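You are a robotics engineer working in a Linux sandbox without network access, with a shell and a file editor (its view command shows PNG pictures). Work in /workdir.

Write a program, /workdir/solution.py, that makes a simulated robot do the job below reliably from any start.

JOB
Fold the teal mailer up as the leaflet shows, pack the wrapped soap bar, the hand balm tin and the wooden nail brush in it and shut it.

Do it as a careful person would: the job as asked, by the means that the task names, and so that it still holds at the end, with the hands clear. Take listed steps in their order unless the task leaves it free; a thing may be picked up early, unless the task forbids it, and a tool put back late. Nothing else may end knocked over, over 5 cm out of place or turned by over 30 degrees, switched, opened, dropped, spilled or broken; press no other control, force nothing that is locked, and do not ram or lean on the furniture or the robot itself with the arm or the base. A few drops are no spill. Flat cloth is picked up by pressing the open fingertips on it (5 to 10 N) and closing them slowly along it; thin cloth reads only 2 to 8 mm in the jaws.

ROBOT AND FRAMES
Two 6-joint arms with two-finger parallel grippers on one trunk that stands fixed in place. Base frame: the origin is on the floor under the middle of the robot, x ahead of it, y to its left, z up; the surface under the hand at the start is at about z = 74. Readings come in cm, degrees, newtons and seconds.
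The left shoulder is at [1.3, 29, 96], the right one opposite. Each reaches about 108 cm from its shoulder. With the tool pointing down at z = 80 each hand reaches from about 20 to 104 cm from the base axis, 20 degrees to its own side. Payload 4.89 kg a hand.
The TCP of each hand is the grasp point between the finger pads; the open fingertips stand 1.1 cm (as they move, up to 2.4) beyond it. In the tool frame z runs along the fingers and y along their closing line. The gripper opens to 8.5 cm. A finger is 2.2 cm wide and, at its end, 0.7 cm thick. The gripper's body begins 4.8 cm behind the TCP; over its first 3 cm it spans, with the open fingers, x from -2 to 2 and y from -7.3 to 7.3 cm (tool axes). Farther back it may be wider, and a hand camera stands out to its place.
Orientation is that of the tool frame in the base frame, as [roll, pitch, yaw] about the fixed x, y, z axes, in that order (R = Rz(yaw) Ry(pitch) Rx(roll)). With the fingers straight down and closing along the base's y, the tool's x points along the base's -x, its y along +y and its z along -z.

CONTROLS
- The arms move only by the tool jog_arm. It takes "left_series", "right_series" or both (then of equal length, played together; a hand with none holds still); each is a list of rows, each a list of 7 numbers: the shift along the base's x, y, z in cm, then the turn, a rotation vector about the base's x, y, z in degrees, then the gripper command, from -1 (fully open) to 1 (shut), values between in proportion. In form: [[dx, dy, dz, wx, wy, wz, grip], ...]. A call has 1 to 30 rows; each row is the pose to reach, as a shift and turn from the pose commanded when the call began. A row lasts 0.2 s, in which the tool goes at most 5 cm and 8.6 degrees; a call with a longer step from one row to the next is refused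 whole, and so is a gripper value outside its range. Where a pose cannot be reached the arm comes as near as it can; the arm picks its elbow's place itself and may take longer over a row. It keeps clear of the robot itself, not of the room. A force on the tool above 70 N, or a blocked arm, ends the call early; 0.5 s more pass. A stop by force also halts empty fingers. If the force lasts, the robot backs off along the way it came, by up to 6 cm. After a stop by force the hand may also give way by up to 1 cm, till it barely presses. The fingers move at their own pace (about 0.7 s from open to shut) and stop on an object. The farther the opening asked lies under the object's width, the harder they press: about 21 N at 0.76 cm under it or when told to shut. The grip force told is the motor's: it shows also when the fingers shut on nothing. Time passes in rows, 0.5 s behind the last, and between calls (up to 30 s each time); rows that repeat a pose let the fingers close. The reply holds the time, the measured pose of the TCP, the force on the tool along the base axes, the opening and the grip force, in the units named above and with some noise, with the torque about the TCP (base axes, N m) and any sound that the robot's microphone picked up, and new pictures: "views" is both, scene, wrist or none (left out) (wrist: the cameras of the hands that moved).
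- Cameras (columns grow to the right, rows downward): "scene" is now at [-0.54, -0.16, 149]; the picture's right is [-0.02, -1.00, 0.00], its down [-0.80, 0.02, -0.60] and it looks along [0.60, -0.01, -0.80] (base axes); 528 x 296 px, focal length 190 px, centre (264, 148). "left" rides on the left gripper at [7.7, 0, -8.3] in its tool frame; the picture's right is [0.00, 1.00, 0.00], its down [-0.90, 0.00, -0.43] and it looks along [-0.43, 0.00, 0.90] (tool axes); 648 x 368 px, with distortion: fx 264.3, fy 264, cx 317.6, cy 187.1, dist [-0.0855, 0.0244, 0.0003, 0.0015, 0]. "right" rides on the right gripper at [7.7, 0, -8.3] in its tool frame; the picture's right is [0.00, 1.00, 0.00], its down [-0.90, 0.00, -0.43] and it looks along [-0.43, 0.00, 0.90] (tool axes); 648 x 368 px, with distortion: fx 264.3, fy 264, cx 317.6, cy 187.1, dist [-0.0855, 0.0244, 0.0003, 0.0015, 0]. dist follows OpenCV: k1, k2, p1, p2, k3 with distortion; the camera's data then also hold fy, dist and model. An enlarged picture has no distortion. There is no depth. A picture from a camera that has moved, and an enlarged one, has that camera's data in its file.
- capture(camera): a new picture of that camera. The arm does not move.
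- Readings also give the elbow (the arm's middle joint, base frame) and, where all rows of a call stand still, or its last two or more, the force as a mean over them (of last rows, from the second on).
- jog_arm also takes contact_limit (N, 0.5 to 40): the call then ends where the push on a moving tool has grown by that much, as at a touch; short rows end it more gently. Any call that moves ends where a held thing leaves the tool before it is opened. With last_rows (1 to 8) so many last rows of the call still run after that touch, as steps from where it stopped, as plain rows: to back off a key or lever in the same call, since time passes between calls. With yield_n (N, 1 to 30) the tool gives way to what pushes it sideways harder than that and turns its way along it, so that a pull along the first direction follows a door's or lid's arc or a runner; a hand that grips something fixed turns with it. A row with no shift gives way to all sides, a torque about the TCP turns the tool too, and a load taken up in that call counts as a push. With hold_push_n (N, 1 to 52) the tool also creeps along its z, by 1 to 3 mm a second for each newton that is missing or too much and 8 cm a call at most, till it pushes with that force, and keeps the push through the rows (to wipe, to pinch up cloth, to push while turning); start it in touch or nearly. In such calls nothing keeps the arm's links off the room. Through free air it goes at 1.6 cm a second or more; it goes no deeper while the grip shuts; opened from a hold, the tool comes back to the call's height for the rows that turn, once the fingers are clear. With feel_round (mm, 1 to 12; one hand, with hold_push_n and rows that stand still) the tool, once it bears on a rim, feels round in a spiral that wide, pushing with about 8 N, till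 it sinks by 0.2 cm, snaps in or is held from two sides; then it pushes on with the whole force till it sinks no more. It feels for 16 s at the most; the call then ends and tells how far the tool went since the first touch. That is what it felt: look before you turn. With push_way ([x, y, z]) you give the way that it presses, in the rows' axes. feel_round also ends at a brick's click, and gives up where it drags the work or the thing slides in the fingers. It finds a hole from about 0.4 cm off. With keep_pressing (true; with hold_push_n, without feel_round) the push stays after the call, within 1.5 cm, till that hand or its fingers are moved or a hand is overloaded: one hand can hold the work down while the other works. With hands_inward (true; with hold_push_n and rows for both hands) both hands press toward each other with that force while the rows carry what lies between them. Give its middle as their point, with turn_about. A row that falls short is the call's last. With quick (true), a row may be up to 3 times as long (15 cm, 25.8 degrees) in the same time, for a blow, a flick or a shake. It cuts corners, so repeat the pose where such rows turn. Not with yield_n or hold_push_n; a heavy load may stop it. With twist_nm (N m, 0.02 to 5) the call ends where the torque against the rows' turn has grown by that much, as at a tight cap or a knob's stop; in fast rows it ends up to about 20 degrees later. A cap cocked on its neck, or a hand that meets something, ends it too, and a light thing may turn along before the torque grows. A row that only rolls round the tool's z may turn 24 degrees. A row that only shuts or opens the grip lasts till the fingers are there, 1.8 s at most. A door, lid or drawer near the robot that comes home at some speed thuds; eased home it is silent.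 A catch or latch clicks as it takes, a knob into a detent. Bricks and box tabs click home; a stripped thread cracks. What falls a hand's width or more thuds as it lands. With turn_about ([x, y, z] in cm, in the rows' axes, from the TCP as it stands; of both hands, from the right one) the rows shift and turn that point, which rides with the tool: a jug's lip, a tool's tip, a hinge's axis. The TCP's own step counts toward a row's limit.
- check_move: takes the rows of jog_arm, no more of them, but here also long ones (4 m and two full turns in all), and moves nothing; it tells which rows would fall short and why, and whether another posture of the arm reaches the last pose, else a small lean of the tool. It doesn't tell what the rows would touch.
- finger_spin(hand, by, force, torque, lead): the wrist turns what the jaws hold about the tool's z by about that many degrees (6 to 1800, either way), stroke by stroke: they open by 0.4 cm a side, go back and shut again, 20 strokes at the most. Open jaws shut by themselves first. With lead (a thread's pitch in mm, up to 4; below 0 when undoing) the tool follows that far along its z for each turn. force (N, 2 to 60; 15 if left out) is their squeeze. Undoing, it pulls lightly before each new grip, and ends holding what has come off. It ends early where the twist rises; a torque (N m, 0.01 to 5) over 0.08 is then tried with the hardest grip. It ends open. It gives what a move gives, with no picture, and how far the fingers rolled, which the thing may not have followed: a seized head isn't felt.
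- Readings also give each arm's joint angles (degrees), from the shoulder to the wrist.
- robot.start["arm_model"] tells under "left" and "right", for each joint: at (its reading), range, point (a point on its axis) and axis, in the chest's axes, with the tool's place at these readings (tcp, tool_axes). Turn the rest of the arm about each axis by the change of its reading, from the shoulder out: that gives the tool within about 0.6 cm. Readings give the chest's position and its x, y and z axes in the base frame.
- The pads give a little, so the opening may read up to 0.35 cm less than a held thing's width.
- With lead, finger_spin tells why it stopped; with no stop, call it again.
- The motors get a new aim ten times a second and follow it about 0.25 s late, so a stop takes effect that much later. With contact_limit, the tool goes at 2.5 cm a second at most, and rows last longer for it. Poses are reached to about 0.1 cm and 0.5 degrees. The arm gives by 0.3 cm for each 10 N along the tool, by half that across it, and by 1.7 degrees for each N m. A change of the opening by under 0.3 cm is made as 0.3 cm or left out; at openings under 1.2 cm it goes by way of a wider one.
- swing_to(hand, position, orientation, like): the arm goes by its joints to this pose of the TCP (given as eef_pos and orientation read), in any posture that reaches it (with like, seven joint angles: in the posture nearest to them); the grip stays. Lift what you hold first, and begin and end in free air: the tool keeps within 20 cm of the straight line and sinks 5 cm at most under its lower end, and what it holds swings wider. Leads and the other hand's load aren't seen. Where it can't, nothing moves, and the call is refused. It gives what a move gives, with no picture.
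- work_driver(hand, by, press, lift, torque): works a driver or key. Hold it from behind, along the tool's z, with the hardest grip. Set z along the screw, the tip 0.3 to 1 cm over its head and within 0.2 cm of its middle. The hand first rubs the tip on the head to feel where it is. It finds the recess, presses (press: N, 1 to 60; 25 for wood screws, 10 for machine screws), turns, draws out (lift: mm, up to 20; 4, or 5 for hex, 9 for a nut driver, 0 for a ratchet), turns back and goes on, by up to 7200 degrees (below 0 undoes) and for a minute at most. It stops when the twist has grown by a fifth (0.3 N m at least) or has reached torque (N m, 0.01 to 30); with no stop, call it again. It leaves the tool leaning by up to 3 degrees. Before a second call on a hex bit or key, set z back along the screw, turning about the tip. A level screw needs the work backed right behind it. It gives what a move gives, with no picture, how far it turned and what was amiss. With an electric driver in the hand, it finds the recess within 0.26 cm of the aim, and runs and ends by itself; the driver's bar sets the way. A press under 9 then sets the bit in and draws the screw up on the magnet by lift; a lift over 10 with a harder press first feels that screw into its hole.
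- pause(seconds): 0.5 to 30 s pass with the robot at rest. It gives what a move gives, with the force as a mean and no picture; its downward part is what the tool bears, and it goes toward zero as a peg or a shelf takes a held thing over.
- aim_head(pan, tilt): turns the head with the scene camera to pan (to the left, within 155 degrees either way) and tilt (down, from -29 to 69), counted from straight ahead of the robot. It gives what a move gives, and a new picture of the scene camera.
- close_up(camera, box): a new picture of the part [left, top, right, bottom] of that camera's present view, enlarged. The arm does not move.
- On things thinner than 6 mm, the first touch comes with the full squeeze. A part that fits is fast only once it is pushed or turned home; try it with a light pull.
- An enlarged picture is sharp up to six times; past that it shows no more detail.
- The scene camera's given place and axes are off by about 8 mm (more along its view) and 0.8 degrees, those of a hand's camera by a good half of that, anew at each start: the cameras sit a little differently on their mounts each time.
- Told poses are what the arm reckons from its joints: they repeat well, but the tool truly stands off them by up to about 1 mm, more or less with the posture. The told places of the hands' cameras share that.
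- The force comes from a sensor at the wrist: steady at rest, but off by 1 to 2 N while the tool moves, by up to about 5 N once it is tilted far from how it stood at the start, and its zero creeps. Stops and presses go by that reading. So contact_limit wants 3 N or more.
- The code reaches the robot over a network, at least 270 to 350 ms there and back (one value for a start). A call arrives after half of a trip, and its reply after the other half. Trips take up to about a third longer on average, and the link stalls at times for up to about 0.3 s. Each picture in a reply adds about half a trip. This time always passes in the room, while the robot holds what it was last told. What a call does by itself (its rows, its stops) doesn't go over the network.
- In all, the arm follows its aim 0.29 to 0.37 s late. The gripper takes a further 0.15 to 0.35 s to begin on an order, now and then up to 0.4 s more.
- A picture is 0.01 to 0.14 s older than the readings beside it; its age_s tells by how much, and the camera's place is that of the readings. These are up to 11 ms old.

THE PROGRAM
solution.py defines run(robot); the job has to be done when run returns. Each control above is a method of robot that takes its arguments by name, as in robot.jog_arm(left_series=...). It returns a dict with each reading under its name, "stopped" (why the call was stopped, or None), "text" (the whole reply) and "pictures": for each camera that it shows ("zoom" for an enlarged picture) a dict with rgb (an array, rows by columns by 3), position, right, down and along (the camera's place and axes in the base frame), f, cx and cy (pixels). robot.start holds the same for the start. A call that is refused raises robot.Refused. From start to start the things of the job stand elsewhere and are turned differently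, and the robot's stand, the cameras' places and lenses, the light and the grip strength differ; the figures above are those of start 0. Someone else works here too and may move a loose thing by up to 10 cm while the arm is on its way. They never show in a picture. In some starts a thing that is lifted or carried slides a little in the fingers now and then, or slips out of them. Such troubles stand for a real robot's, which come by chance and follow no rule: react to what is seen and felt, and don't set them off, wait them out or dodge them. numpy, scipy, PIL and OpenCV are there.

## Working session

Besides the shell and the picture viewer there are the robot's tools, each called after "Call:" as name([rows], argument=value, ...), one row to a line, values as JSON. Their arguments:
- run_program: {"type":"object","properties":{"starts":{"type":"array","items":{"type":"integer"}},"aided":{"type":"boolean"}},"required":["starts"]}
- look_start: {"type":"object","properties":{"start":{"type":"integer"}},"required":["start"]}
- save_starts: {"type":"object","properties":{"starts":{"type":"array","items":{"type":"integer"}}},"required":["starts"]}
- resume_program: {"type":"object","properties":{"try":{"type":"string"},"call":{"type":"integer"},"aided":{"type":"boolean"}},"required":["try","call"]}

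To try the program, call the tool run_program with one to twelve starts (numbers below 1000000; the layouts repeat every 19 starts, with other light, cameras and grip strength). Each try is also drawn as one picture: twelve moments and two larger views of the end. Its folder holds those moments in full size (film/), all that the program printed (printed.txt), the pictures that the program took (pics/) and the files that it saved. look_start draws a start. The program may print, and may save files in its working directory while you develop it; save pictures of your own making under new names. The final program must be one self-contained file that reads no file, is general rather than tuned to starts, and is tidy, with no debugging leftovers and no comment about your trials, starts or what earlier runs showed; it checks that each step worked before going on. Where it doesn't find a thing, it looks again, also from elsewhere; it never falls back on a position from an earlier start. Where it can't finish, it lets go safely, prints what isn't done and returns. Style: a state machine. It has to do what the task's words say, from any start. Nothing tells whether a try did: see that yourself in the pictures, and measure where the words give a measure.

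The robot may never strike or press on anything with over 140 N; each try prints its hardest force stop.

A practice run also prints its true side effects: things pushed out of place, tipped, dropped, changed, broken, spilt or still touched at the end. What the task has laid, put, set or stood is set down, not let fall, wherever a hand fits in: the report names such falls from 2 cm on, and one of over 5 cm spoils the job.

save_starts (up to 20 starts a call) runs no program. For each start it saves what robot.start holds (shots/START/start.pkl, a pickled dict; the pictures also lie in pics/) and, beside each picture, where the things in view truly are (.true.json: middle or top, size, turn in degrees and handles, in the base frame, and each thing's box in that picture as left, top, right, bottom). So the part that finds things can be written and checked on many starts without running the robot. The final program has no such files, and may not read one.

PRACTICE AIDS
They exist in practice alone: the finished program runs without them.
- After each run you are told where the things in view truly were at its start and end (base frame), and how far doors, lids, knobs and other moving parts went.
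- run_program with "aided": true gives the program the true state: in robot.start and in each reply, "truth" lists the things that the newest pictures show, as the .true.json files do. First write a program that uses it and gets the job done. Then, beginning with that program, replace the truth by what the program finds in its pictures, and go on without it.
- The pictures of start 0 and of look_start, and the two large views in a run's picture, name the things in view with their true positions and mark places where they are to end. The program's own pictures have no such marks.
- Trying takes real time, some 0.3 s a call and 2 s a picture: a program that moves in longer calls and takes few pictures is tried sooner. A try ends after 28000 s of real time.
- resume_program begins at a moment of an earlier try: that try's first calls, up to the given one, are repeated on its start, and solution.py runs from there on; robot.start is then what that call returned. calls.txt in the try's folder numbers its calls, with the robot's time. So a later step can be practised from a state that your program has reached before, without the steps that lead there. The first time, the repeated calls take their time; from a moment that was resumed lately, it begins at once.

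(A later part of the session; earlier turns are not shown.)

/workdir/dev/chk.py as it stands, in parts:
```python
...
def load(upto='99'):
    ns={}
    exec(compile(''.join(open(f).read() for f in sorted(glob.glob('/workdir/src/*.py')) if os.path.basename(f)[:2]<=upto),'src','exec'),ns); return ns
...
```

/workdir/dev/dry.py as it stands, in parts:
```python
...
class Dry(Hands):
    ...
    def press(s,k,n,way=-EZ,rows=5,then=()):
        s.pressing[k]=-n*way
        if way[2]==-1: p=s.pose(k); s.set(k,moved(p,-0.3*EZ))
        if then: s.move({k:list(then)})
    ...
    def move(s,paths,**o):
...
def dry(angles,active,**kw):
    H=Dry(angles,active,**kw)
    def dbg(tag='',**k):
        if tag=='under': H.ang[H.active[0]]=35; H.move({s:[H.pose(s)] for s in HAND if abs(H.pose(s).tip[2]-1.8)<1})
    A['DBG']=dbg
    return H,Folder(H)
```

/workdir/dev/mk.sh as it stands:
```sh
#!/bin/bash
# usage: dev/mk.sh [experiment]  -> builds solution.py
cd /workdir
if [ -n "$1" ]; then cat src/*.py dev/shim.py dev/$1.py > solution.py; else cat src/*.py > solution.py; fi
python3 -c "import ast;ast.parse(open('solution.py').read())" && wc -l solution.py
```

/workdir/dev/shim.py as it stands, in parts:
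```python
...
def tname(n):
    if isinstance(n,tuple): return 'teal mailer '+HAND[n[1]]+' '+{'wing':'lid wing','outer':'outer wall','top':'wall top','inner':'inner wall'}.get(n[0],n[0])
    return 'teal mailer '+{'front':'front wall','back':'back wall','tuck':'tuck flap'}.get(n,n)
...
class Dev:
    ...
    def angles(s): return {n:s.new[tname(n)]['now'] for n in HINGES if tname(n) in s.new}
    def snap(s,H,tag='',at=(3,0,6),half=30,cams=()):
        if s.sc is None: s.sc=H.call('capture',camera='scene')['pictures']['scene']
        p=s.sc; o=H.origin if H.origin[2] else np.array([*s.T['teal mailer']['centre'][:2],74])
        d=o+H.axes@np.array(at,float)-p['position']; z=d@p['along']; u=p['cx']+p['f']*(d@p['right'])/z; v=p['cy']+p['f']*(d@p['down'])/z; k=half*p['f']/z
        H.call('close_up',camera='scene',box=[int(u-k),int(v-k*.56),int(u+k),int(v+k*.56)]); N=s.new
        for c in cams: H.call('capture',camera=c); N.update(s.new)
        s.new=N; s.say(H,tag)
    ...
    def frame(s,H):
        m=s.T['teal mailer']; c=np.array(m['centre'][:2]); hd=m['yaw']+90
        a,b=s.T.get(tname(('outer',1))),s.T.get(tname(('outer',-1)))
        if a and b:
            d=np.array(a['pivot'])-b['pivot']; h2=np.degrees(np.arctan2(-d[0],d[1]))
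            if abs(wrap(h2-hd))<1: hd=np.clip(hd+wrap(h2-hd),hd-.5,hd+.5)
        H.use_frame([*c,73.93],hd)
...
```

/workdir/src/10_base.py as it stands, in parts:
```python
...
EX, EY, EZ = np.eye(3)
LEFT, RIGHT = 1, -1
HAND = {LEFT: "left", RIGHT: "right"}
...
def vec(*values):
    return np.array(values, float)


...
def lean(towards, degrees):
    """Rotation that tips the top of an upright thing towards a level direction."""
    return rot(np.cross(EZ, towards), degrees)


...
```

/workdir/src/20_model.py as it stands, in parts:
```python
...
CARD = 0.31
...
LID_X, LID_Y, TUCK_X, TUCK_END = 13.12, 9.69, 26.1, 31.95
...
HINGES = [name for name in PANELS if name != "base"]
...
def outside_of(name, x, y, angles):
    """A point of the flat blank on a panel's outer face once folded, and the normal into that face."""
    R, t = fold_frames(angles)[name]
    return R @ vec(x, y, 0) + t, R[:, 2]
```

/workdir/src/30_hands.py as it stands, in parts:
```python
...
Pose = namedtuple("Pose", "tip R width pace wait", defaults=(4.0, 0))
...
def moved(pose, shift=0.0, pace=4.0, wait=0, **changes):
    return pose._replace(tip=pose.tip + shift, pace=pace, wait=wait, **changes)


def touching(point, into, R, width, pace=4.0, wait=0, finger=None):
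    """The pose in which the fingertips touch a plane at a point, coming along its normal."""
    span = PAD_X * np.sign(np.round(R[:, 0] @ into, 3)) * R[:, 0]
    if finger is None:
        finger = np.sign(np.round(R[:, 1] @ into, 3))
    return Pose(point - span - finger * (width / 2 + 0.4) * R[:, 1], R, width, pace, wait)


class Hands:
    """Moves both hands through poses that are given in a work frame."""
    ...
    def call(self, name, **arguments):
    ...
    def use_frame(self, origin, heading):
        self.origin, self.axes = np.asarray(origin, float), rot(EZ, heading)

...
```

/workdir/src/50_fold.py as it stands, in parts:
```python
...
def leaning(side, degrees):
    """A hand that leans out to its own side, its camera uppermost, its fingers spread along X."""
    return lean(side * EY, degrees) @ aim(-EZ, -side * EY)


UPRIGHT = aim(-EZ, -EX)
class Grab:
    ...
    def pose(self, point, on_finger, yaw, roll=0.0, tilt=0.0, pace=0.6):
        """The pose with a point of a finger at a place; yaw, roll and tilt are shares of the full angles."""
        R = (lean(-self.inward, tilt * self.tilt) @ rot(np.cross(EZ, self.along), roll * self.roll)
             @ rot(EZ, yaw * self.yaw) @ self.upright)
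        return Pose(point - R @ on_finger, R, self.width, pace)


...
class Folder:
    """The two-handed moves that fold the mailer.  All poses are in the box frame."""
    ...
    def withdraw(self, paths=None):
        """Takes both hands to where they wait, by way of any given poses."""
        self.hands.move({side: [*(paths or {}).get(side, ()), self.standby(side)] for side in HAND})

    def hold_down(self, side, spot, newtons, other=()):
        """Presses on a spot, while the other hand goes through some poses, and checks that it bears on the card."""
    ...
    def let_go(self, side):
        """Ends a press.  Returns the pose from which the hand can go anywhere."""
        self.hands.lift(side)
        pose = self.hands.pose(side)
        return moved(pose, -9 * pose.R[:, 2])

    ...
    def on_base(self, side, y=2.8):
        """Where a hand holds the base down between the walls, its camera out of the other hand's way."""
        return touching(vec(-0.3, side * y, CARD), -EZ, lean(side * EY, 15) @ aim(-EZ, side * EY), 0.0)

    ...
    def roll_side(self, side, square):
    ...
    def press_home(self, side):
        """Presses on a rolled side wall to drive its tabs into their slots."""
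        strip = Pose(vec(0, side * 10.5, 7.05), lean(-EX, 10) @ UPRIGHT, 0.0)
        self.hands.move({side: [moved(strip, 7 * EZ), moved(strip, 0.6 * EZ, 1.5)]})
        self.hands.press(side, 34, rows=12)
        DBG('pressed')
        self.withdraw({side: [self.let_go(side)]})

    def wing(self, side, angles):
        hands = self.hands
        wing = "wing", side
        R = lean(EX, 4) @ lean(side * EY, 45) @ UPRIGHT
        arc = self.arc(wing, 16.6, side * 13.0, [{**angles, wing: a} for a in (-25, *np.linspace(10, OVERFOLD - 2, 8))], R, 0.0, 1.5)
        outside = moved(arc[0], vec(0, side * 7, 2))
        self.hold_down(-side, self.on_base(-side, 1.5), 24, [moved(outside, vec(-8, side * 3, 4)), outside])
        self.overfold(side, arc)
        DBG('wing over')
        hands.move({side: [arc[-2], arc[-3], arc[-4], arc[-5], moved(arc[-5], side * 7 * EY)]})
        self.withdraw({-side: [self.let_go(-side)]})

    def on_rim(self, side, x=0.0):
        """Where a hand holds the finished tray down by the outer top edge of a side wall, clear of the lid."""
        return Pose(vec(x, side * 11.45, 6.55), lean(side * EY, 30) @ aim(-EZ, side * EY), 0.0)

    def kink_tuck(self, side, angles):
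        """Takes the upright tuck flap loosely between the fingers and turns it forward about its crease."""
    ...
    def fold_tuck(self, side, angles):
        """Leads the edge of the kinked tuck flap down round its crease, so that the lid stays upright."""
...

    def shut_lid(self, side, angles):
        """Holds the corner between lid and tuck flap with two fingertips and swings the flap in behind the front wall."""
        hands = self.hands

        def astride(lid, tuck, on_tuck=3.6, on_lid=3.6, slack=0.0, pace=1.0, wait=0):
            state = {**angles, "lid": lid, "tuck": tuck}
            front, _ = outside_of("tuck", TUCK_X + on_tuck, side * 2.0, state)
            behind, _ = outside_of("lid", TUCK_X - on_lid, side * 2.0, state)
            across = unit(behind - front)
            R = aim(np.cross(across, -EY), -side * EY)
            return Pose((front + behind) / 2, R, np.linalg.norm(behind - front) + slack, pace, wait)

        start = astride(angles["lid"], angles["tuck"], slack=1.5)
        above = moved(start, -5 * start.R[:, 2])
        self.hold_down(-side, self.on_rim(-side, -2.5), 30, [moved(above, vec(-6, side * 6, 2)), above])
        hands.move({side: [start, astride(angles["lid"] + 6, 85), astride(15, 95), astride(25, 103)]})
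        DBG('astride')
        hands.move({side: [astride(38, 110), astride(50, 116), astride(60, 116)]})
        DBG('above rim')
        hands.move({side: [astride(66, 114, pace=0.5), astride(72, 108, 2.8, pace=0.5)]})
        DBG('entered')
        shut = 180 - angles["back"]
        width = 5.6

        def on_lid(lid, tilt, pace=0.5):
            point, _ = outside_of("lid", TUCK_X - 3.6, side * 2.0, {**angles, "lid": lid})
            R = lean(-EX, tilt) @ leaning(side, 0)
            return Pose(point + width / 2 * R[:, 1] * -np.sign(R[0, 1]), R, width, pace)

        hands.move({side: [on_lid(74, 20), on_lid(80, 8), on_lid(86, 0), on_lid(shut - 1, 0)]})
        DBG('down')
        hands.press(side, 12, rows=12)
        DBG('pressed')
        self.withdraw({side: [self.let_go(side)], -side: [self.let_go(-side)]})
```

```bash
cd /workdir; python3 - <<'E'
s=open('src/50_fold.py').read()
i=s.index('    def shut_lid(self')
s=s[:i]+'''    def shut_lid(self, side, angles):
        """Holds the corner between lid and tuck flap with two fingertips and swings the flap in behind the front wall."""
        hands = self.hands

        def astride(lid, tuck, slack=0.0, pace=1.0):
            state = {**angles, "lid": lid, "tuck": tuck}
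            front, _ = outside_of("tuck", TUCK_X + 3.2, side * 2.0, state)
            behind, into = outside_of("lid", TUCK_X, side * 2.0, state)
            R = lean(-EX, max(0, angles["back"] + lid + tuck / 2 - 180)) @ leaning(side, 0)
            across = R[:, 1] * np.sign(R[0, 1])
            width = (behind - front) @ into / (across @ into) + slack
            return Pose(front + across * width / 2, R, width, pace)

        def on_lid(lid, tilt, width):
            point, _ = outside_of("lid", TUCK_X - 3.2, side * 2.0, {**angles, "lid": lid})
            R = lean(-EX, tilt) @ leaning(side, 0)
            return Pose(point - R[:, 1] * np.sign(R[0, 1]) * width / 2, R, width, 0.5)

        lid = angles["lid"]
        start = astride(lid, angles["tuck"] - 8, 1.5)
        above = moved(start, 4 * EZ)
        self.hold_down(-side, self.on_rim(-side, -3.5), 30, [moved(above, vec(-4, side * 8, 1)), above])
        hands.move({side: [start, astride(lid, 95, 1.5)] + [astride(max(lid, a), b, slack) for a, b, slack in
                                                            ((10, 104, 1.0), (20, 110, 0.5), (32, 114, 0.1))]})
        DBG('astride')
        hands.move({side: [astride(42, 116), astride(52, 117), astride(60, 117)]})
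        DBG('above rim')
        hands.move({side: [astride(67, 115, pace=0.5), astride(74, 108, pace=0.5)]})
        DBG('entered')
        hands.move({side: [on_lid(76, 26, 4.8), on_lid(81, 12, 5.4), on_lid(86, 0, 5.4), on_lid(179 - angles["back"], 0, 5.4)]})
        DBG('down')
        hands.press(side, 10, rows=12)
        DBG('pressed')
        self.withdraw({side: [self.let_go(side)], -side: [self.let_go(-side)]})
'''
s=s.replace("self.hold_down(-side, self.on_base(-side, 1.5), 24, [moved(outside, vec(-8, side * 3, 4)), outside])","""spot = touching(vec(-2, -side * 4.0, CARD), -EZ, lean(-side * EY, 12) @ UPRIGHT, 0.0)
        self.hold_down(-side, spot, 24, [moved(outside, vec(-8, side * 3, 4)), outside])""")
open('src/50_fold.py','w').write(s)
E
cat > dev/t3.py <<'E'
from dry import *
an={'front':87,'back':87,'lid':0,('wing',1):23}
for s in(1,-1): an.update({('outer',s):90,('top',s):90,('inner',s):90,('front ear',s):90,('back ear',s):90})
for s in (1,-1):
    H,F=dry(an,[('wing',s)]); F.wing(s,an); an['wing',s]=78; print()
an['tuck']=76
for s in (1,):
    H,F=dry(an,['tuck','lid']); F.shut_lid(s,an); print()
E
cd dev; time python3 t3.py; cd ..
cat > dev/x1.py <<'E'
def run(robot):
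    global DBG
    D=Dev(robot); H=Hands(D); H.width={LEFT:0.0,RIGHT:0.0}; D.snap(H); D.frame(H); F=Folder(H)
    DBG=lambda tag='',**k: D.snap(H,tag,cams=[HAND[s]],half=22)
    for s in (RIGHT,):
        F.roll_side(s,s==LEFT); DBG('wall'); D.frame(H)
        if D.angles()['outer',s]<85: return
        F.press_home(s); DBG('home'); D.frame(H)
    DBG=lambda tag='',**k: D.snap(H,tag,at=(3,0,12),half=28)
    for s in (LEFT,RIGHT):
        DBG(); F.wing(s,D.angles()); DBG('wing'); D.frame(H)
E
dev/mk.sh x1
```

```text
m1 f35 RL R.coupler/topR=0.0 R.coupler/innerR=0.0 R.coupler/fearR=0.5 R.coupler/outerR=0.5 | wingL=23(23) j5 79..90 j6 10..27 j5 48..86 j6 -27..-7 
      hold 4.440892098500626e-16 [ 0.  0. 24.]
m2 f61 L R.coupler/topR=-0.2 R.coupler/innerR=-0.2 R.coupler/outerR=0.2 L.spring/wingL=0.2 R.coupler/fearR=0.3 | wingL=133(133) pad follower j5 45..48 j6 -19..-5 
m3 f77 L R.coupler/topR=-0.2 R.coupler/innerR=-0.2 R.coupler/outerR=0.2 R.coupler/fearR=0.3 L.follower/lid=1.0 | wingL=75(133) j5 45..48 j6 -20..-5 
m4 f80 R R.coupler/topR=0.5 R.coupler/innerR=0.5 R.coupler/fearR=0.9 R.coupler/outerR=0.9 | wingL=75(133) j5 79..79 j6 27..27 
m5 f113 LR  | wingL=75(133) j5 50..90 j6 -19..-5 j5 79..90 j6 9..27 

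m1 f35 LR L.coupler/topL=0.0 L.coupler/innerL=0.0 L.base/wingL=0.5 L.coupler/fearL=0.5 L.coupler/outerL=0.5 | wingR=0(0) j5 78..90 j6 -4..17 j5 45..85 j6 -12..7 
      hold 4.440892098500626e-16 [ 0.  0. 24.]
m2 f61 R L.coupler/topL=-0.2 L.coupler/innerL=-0.2 R.spring/wingR=-0.1 L.coupler/outerL=0.2 L.coupler/fearL=0.3 | wingR=133(133) pad spring follower j5 45..45 j6 -5..11 
m3 f77 R L.coupler/topL=-0.2 L.coupler/innerL=-0.2 L.coupler/outerL=0.2 L.coupler/fearL=0.3 L.base/wingL=0.5 | wingR=75(133) j5 45..45 j6 -6..10 
m4 f80 L L.base/wingL=0.5 L.coupler/topL=0.5 L.coupler/innerL=0.5 L.coupler/fearL=0.9 L.coupler/outerL=0.9 | wingR=75(133) j5 79..79 j6 17..17 
m5 f113 LR L.base/wingL=0.7 | wingR=75(133) j5 78..90 j6 -5..17 j5 48..90 j6 -5..9 

m1 f30 RL R.pad/outerR=0.3 R.pad/topR=0.3 R.pad/fearR=0.7 R.pad/innerR=0.7 | tuck=76(76) lid=0(0) j5 60..88 j6 -85..2 j5 90..90 j6 1..111 
      hold -8.881784197001252e-16 [ 0.  0. 30.]
m2 f45 L R.pad/outerR=0.1 R.pad/topR=0.1 R.pad/innerR=0.4 R.pad/fearR=0.5 R.spring/wingR=1.0 | tuck=113(140) lid=31(31) backing pad j5 90..90 j6 111..113 
m3 f51 L gap (4.43, 'xbox', 'cam') R.pad/outerR=0.1 R.pad/topR=0.1 R.pad/innerR=0.4 R.pad/fearR=0.5 R.spring/wingR=0.9 | tuck=113(140) lid=59(59) backing pad j5 91..103 j6 114..118 
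m4 f57 L gap (4.01, 'cam', 'xbox') R.pad/outerR=0.1 R.pad/topR=0.1 R.pad/innerR=0.4 R.pad/fearR=0.5 L.backing/front=0.7 | tuck=107(140) lid=73(73) pad j5 104..109 j6 118..119 
m5 f66 L gap (3.46, 'cam', 'xbox') ARMS 22 R.pad/outerR=0.1 R.pad/topR=0.1 R.pad/innerR=0.4 L.pad/front=0.5 R.pad/fearR=0.5 | tuck=80(140) lid=92(92) pad j5 90..106 j6 116..119 
m6 f69 L gap (3.46, 'xbox', 'cam') ARMS 22 R.pad/outerR=0.1 R.pad/topR=0.1 R.pad/innerR=0.4 R.pad/fearR=0.5 L.pad/front=1.3 | tuck=80(140) lid=80(92) j5 90..90 j6 116..116 
m7 f72 R gap (3.46, 'xbox', 'cam') ARMS 22 L.backing/lid=-0.7 R.pad/outerR=0.8 R.pad/topR=0.8 R.pad/innerR=1.1 R.pad/fearR=1.2 | tuck=80(140) lid=63(92) j5 61..61 j6 -77..-77 
m8 f107 LR gap (3.96, 'xbox', 'cam')  | tuck=80(140) lid=51(92) backing pad j5 90..90 j6 -5..116 j5 60..90 j6 -84..9 

681 solution.py
real	0m20.905s
user	0m17.307s
sys	0m0.158s
```

Call:
resume_program(try="048_start12", call=131, aided=true)

```text
start 12: the program ran to its end; ended at 421 s after 50 calls; force stops 0; side effects: none; picture: runs/049_start12/film.png
truly, at the start (base frame, cm): teal mailer middle [53.2, 3.0, 74.1], turned -87.0 degrees; wrapped soap bar middle [43.5, 34.6, 75.0], turned -22.0 degrees; teal mailer inside top [53.6, 3.0, 74.3], turned -87.0 degrees; hand balm tin middle [64.5, -27.9, 74.9], turned 95.0 degrees; wooden nail brush middle [45.6, -28.2, 75.0], turned -145.0 degrees; teal mailer left inner wall middle [52.1, 24.2, 74.1], turned to 0.0 degrees (shut 90.0, open 0.0); teal mailer left wall top middle [52.2, 20.7, 74.1], turned to 0.0 degrees (shut 90.0, open 0.0); teal mailer left back ear middle [62.2, 17.0, 74.1], turned to 0.0 degrees (shut 90.0, open 0.0); teal mailer left outer wall middle [52.4, 17.1, 74.1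], turned to 0.0 degrees (shut 90.0, open 0.0); teal mailer left lid wing middle [72.3, 16.2, 74.1], turned to 0.0 degrees (shut 90.0, open 0.0); teal mailer left front ear middle [42.7, 16.0, 74.1], turned to -0.0 degrees (shut 90.0, open 0.0); teal mailer right inner wall middle [54.3, -18.2, 74.1], turned to 0.0 degrees (shut 90.0, open 0.0); leaflet middle [87.0, -32.5, 87.3], turned -94.0 degrees; teal mailer right wall top middle [54.1, -14.7, 74.1], turned to 0.0 degrees (shut 90.0, open 0.0); teal mailer back wall middle [63.1, 3.5, 74.1], turned to -0.0 degrees (shut 90.0, open 0.0); teal mailer right outer wall middle [53.9, -11.1, 74.1], turned to 0.0 degrees (shut 90.0, open 0.0)
truly, at the end (base frame, cm): teal mailer middle [53.5, 2.8, 74.2], turned -88.0 degrees; wrapped soap bar middle [43.5, 34.6, 75.0], turned -22.0 degrees; teal mailer inside top [53.9, 2.8, 74.3], turned -88.0 degrees; hand balm tin middle [64.5, -27.9, 74.9], turned 95.0 degrees; wooden nail brush middle [45.6, -28.2, 75.0], turned -145.0 degrees; teal mailer left lid wing middle [58.9, 14.9, 87.3], turned to 22.6 degrees (shut 90.0, open 0.0); teal mailer right lid wing middle [60.5, -9.1, 87.3], turned to 1.4 degrees (shut 90.0, open 0.0); teal mailer left wall top middle [53.2, 13.3, 80.6], turned to 93.2 degrees (shut 90.0, open 0.0); teal mailer right wall top middle [53.8, -7.7, 80.6], turned to 94.7 degrees (shut 90.0, open 0.0); teal mailer left front ear middle [49.5, 13.2, 77.3], turned to 89.6 degrees (shut 90.0, open 0.0); teal mailer right front ear middle [50.1, -7.8, 77.3], turned to 89.6 degrees (shut 90.0, open 0.0); teal mailer left outer wall middle [53.2, 13.6, 77.4], turned to 89.6 degrees (shut 90.0, open 0.0); teal mailer right outer wall middle [53.8,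 -8.1, 77.4], turned to 89.6 degrees (shut 90.0, open 0.0); teal mailer left inner wall middle [53.2, 12.9, 77.4], turned to 86.2 degrees (shut 90.0, open 0.0); teal mailer right inner wall middle [53.8, -7.3, 77.4], turned to 84.6 degrees (shut 90.0, open 0.0); teal mailer left back ear middle [56.9, 13.4, 77.3], turned to 89.6 degrees (shut 90.0, open 0.0)
truly, parts that move: teal mailer left inner wall turns from 90 (shut) to 0 (open) degrees: 0 at the start, 0 to 110.2 on the way, 86.2 at the end; teal mailer left wall top turns from 90 (shut) to 0 (open) degrees: 0 at the start, 0 to 98.6 on the way, 93.2 at the end; teal mailer left back ear turns from 90 (shut) to 0 (open) degrees: 0 at the start, 0 to 110.1 on the way, 89.6 at the end; teal mailer left outer wall turns from 90 (shut) to 0 (open) degrees: 0 at the start, 0 to 96 on the way, 89.6 at the end; teal mailer left lid wing turns from 90 (shut) to 0 (open) degrees: 0 at the start, 0 to 22.7 on the way, 22.6 at the end; teal mailer left front ear turns from 90 (shut) to 0 (open) degrees: -0 at the start, -0 to 109.8 on the way, 89.6 at the end; teal mailer right inner wall turns from 90 (shut) to 0 (open) degrees: 0 at the start, 0 to 100.2 on the way, 84.6 at the end; teal mailer right wall top turns from 90 (shut) to 0 (open) degrees: 0 at the start, -0.3 to 99.2 on the way, 94.7 at the end
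[2 t=319]  R(48.3 -24.3 93.9) F(-0 0 0) w0.0       fearL=90 wingL=23 outerL=90 topL=93 innerL=86 fearR=82 bearR=82 outerR=39 [53.5, 2.8, 74.1] -88.0 0
      hold -0.026511833111201533 [-4.73  1.94 20.01]
[7 t=332] rolled L(-0.3 1.8 0.6) F(-5 2 23) w0.0 R(-0.5 -9.9 6.5) F(4 0 2) w3.5       front=87 back=87 fearR=90 bearR=90 outerR=90 topR=58 innerR=11 [53.5, 2.8, 74.1] -88.0 0
      # 8 STOP stopped in row 12 (right hand): the held thing left the tool
[11 t=338] half L(-0.3 1.8 0.6) F(-6 2 26) w0.0 R(-0.5 -9.2 1.8) F(1 2 3) w3.5       topR=99 innerR=53 [53.5, 2.8, 74.1] -88.0 0
[15 t=346] nearly L(-0.3 1.8 2.1) F(-0 -0 -1) w0.0 R(-0.5 -10.4 1.6) F(-1 1 1) w1.1       topR=79 innerR=100 [53.6, 2.9, 74.1] -88.0 0
[18 t=350] slid L(-0.3 1.8 2.1) F(0 -0 -1) w0.0 R(-0.5 -10.4 0.8) F(-0 1 1) w1.1        [53.6, 2.9, 74.1] -88.0 0
[22 t=359] wall       bearL=90 [53.6, 2.9, 74.1] -88.0 0
      # 24 heard: click, click
[26 t=367] pressed R(0.0 -10.4 6.9) F(-4 1 27) w0.0       front=89 back=89 topR=94 innerR=86 [53.6, 2.9, 74.2] -88.0 0
[30 t=373] home        [53.6, 2.8, 74.1] -89.0 0
[31 t=373]         [53.6, 2.8, 74.1] -89.0 0
      hold -0.09630177985725696 [-1.08  2.48 18.94]
[36 t=388] wing over L(15.5 7.1 3.0) F(0 0 -1) w0.0 R(-1.8 -3.6 0.3) F(-2 3 23) w0.0       innerR=85 [53.6, 2.8, 74.1] -89.0 0
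[40 t=396] wing        [53.5, 2.7, 74.2] -88.0 0
[41 t=396]         [53.5, 2.7, 74.2] -88.0 0
      hold -0.0724316671666263 [-1.99 -1.59 19.41]
[46 t=411] wing over L(-2.0 3.5 0.3) F(-2 -2 25) w0.0 R(15.5 -7.1 2.9) F(2 -2 -4) w0.0       wingR=2 [53.5, 2.7, 74.1] -88.0 0
[50 t=420] wing        [53.5, 2.8, 74.2] -88.0 0
```

```bash
cd /workdir
cat >> dev/shim.py <<'E'
def known(D,**kw):
    A={'front':89,'back':89,**kw}; A.update({n:D.T[tname(n)]['now'] for n in HINGES if tname(n) in D.T}); return A
E
sed -i "s/lean(-side \* EY, 12) @ UPRIGHT, 0.0)/lean(-side * EY, 10) @ UPRIGHT, 0.0)/; s/vec(-2, -side \* 4.0, CARD)/vec(-2, -side * 3.0, CARD)/" src/50_fold.py
cat > dev/x1.py <<'E'
def run(robot):
    global DBG
    D=Dev(robot); H=Hands(D); H.width={LEFT:0.0,RIGHT:0.0}; D.snap(H); D.frame(H); F=Folder(H)
    DBG=lambda tag='',**k: D.snap(H,tag,at=(3,0,12),half=28)
    for s in (LEFT,RIGHT):
        F.wing(s,known(D)); DBG('wing'); D.frame(H)
    F.kink_tuck(LEFT,known(D)); DBG('kink'); D.frame(H)
    F.fold_tuck(LEFT,known(D)); DBG('tuck'); D.frame(H)
    F.shut_lid(LEFT,known(D)); DBG('shut')
    H.call('pause',seconds=5); DBG('later')
E
dev/mk.sh x1; sed -n 158,163p runs/049_start12/calls.txt
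```

```text
682 solution.py
158 370.2 s jog_arm
159 373.0 s jog_arm
160 373.3 s close_up
161 373.9 s capture
162 374.7 s close_up
163 377.9 s jog_arm
```

Call:
resume_program(try="049_start12", call=161, aided=true)

```text
start 12: the program crashed; ended at 500 s after 51 calls; force stops 1, the hardest at 73 N; side effects: gift box flap is still touched; gift box right side is still touched; gift box lid is still touched; picture: runs/050_start12/film.png
truly, at the start (base frame, cm): teal mailer middle [53.2, 3.0, 74.1], turned -87.0 degrees; wrapped soap bar middle [43.5, 34.6, 75.0], turned -22.0 degrees; teal mailer inside top [53.6, 3.0, 74.3], turned -87.0 degrees; hand balm tin middle [64.5, -27.9, 74.9], turned 95.0 degrees; wooden nail brush middle [45.6, -28.2, 75.0], turned -145.0 degrees; teal mailer left inner wall middle [52.1, 24.2, 74.1], turned to 0.0 degrees (shut 90.0, open 0.0); teal mailer left wall top middle [52.2, 20.7, 74.1], turned to 0.0 degrees (shut 90.0, open 0.0); teal mailer left back ear middle [62.2, 17.0, 74.1], turned to 0.0 degrees (shut 90.0, open 0.0); teal mailer left outer wall middle [52.4, 17.1, 74.1], turned to 0.0 degrees (shut 90.0, open 0.0); teal mailer left lid wing middle [72.3, 16.2, 74.1], turned to 0.0 degrees (shut 90.0, open 0.0); teal mailer left front ear middle [42.7, 16.0, 74.1], turned to -0.0 degrees (shut 90.0, open 0.0); teal mailer right inner wall middle [54.3, -18.2, 74.1], turned to 0.0 degrees (shut 90.0, open 0.0); leaflet middle [87.0, -32.5, 87.3], turned -94.0 degrees; teal mailer right wall top middle [54.1, -14.7, 74.1], turned to 0.0 degrees (shut 90.0, open 0.0); teal mailer back wall middle [63.1, 3.5, 74.1], turned to -0.0 degrees (shut 90.0, open 0.0); teal mailer right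 outer wall middle [53.9, -11.1, 74.1], turned to 0.0 degrees (shut 90.0, open 0.0)
truly, at the end (base frame, cm): teal mailer middle [48.7, 3.6, 74.2], turned -64.0 degrees; wrapped soap bar middle [43.5, 34.6, 75.0], turned -22.0 degrees; teal mailer inside top [49.1, 3.8, 74.3], turned -64.0 degrees; hand balm tin middle [64.5, -27.9, 74.9], turned 95.0 degrees; wooden nail brush middle [45.6, -28.2, 75.0], turned -145.0 degrees; teal mailer tuck flap middle [49.7, 4.1, 89.6], turned to 152.1 degrees (shut 90.0, open 0.0); teal mailer lid middle [52.2, 5.3, 86.6], turned to 22.6 degrees (shut 90.0, open 0.0); teal mailer right wall top middle [53.2, -5.9, 80.6], turned to 94.9 degrees (shut 90.0, open 0.0); teal mailer right front ear middle [49.9, -7.4, 77.3], turned to 89.6 degrees (shut 90.0, open 0.0); teal mailer right outer wall middle [53.4, -6.2, 77.4], turned to 89.6 degrees (shut 90.0, open 0.0); teal mailer right inner wall middle [53.1, -5.5, 77.4], turned to 84.8 degrees (shut 90.0, open 0.0); teal mailer right lid wing middle [54.7, -5.0, 85.8], turned to 73.8 degrees (shut 90.0, open 0.0); teal mailer right back ear middle [56.5, -4.3, 77.2], turned to 89.6 degrees (shut 90.0, open 0.0); teal mailer left lid wing middle [45.8, 13.5, 85.8], turned to 79.4 degrees (shut 90.0, open 0.0); teal mailer back wall middle [54.6, 6.5, 77.4], turned to 91.2 degrees (shut 90.0, open 0.0); teal mailer left wall top middle [44.2, 13.1, 80.6], turned to 92.9 degrees (shut 90.0, open 0.0)
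truly, parts that move: teal mailer left inner wall turns from 90 (shut) to 0 (open) degrees: 0 at the start, 0 to 86.4 on the way, 86.4 at the end; teal mailer left wall top turns from 90 (shut) to 0 (open) degrees: 0 at the start, 0 to 93.1 on the way, 92.9 at the end; teal mailer left back ear turns from 90 (shut) to 0 (open) degrees: 0 at the start, 0 to 89.6 on the way, 89.6 at the end; teal mailer left outer wall turns from 90 (shut) to 0 (open) degrees: 0 at the start, 0 to 89.6 on the way, 89.6 at the end; teal mailer left lid wing turns from 90 (shut) to 0 (open) degrees: 0 at the start, 0 to 137.7 on the way, 79.4 at the end; teal mailer left front ear turns from 90 (shut) to 0 (open) degrees: -0 at the start, -0 to 89.6 on the way, 89.6 at the end; teal mailer right inner wall turns from 90 (shut) to 0 (open) degrees: 0 at the start, 0 to 100.2 on the way, 84.8 at the end; teal mailer right wall top turns from 90 (shut) to 0 (open) degrees: 0 at the start, 0 to 99.2 on the way, 94.9 at the end
0 0
[11 t=399] wing       wingL=79 [53.6, 2.9, 74.1] -89.0 0
      hold -0.074093619880778 [-5.08  2.45 19.86]
[16 t=414] wing over L(-2.0 2.6 0.3) F(-6 3 24) w0.0 R(3.1 -7.7 10.0) F(1 -4 -3) w0.0       wingR=136 [53.6, 2.8, 74.1] -89.0 0
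[20 t=422] wing       wingR=78 [53.7, 2.8, 74.1] -89.0 0
      hold -0.31724700089489755 [-4.13 -3.19 21.31]
[24 t=433] forked L(6.7 3.1 21.4) F(-0 0 -1) w0.7 R(-2.4 -11.4 6.2) F(-4 -4 30) w0.0        [53.7, 2.9, 74.1] -89.0 0
[27 t=441] kinked L(5.0 3.0 20.3) F(-2 -0 7) w0.3 R(-2.4 -11.5 6.2) F(-3 -4 29) w0.0       tuck=69 [53.7, 2.9, 74.2] -89.0 0
[31 t=452] kink        [53.7, 3.0, 74.1] -89.0 0
      hold -0.2551924876151217 [-3.24 -3.43 21.73]
[34 t=460] above L(3.1 3.0 25.9) F(-0 0 1) w0.0 R(-2.5 -11.5 6.3) F(-3 -3 22) w0.0       tuck=38 [53.7, 3.0, 74.1] -89.0 0
[36 t=464] part L(1.2 3.0 22.1) F(-1 1 5) w0.0 R(-2.4 -11.5 6.3) F(-3 -4 28) w0.0       tuck=66 [53.7, 3.0, 74.1] -89.0 0
[39 t=472] tuck over L(1.9 3.0 16.1) F(-2 -1 6) w0.0 R(-2.4 -11.5 6.3) F(-3 -4 30) w0.0       tuck=127 [53.7, 3.0, 74.1] -89.0 0
[43 t=481] tuck        [53.7, 3.1, 74.1] -89.0 0
      hold -0.2851295775517597 [-2.97 -1.69 22.17]
      # 46 STOP stopped in row 15 (left hand): the held thing left the tool;
[48 t=494] astride L(0.3 2.0 16.0) F(9 2 18) w3.9 R(-3.4 -11.5 6.3) F(-3 -4 30) w0.0       lid=24 tuck=108 wingR=77 [53.6, 3.1, 74.2] -89.0 0
[50 t=498] above rim L(-2.5 2.2 12.9) F(19 12 47) w4.0 R(-3.4 -11.7 6.1) F(-3 -10 30) w0.0       tuck=153 wingR=74 topR=96 innerR=83 [49.4, 3.6, 74.2] -68.0 0
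      # 51 STOP stopped in row 4 (left hand): the force on the tool passed i
Traceback (most recent call last):
  File "solution.py", line 681, in run
    F.shut_lid(LEFT,known(D)); DBG('shut')
    ~~~~~~~~~~^^^^^^^^^^^^^^^
  File "solution.py", line 619, in shut_lid
    hands.move({side: [astride(67, 115, pace=0.5), astride(74, 108, pace=0.5)]})
    ~~~~~~~~~~^^^^^^^^^^^^^^^^^^^^^^^^^^^^^^^^^^^^^^^^^^^^^^^^^^^^^^^^^^^^^^^^^^
  File "solution.py", line 261, in move
    raise Setback(f"a move ended early: {stopped or 'out of reach'}")
<run_path>.Setback: a move ended early: stopped in row 4 (left hand): the force on the tool passed its limit at 73 N (the readings are from after the stop); the commanded pose is now the measured one
```

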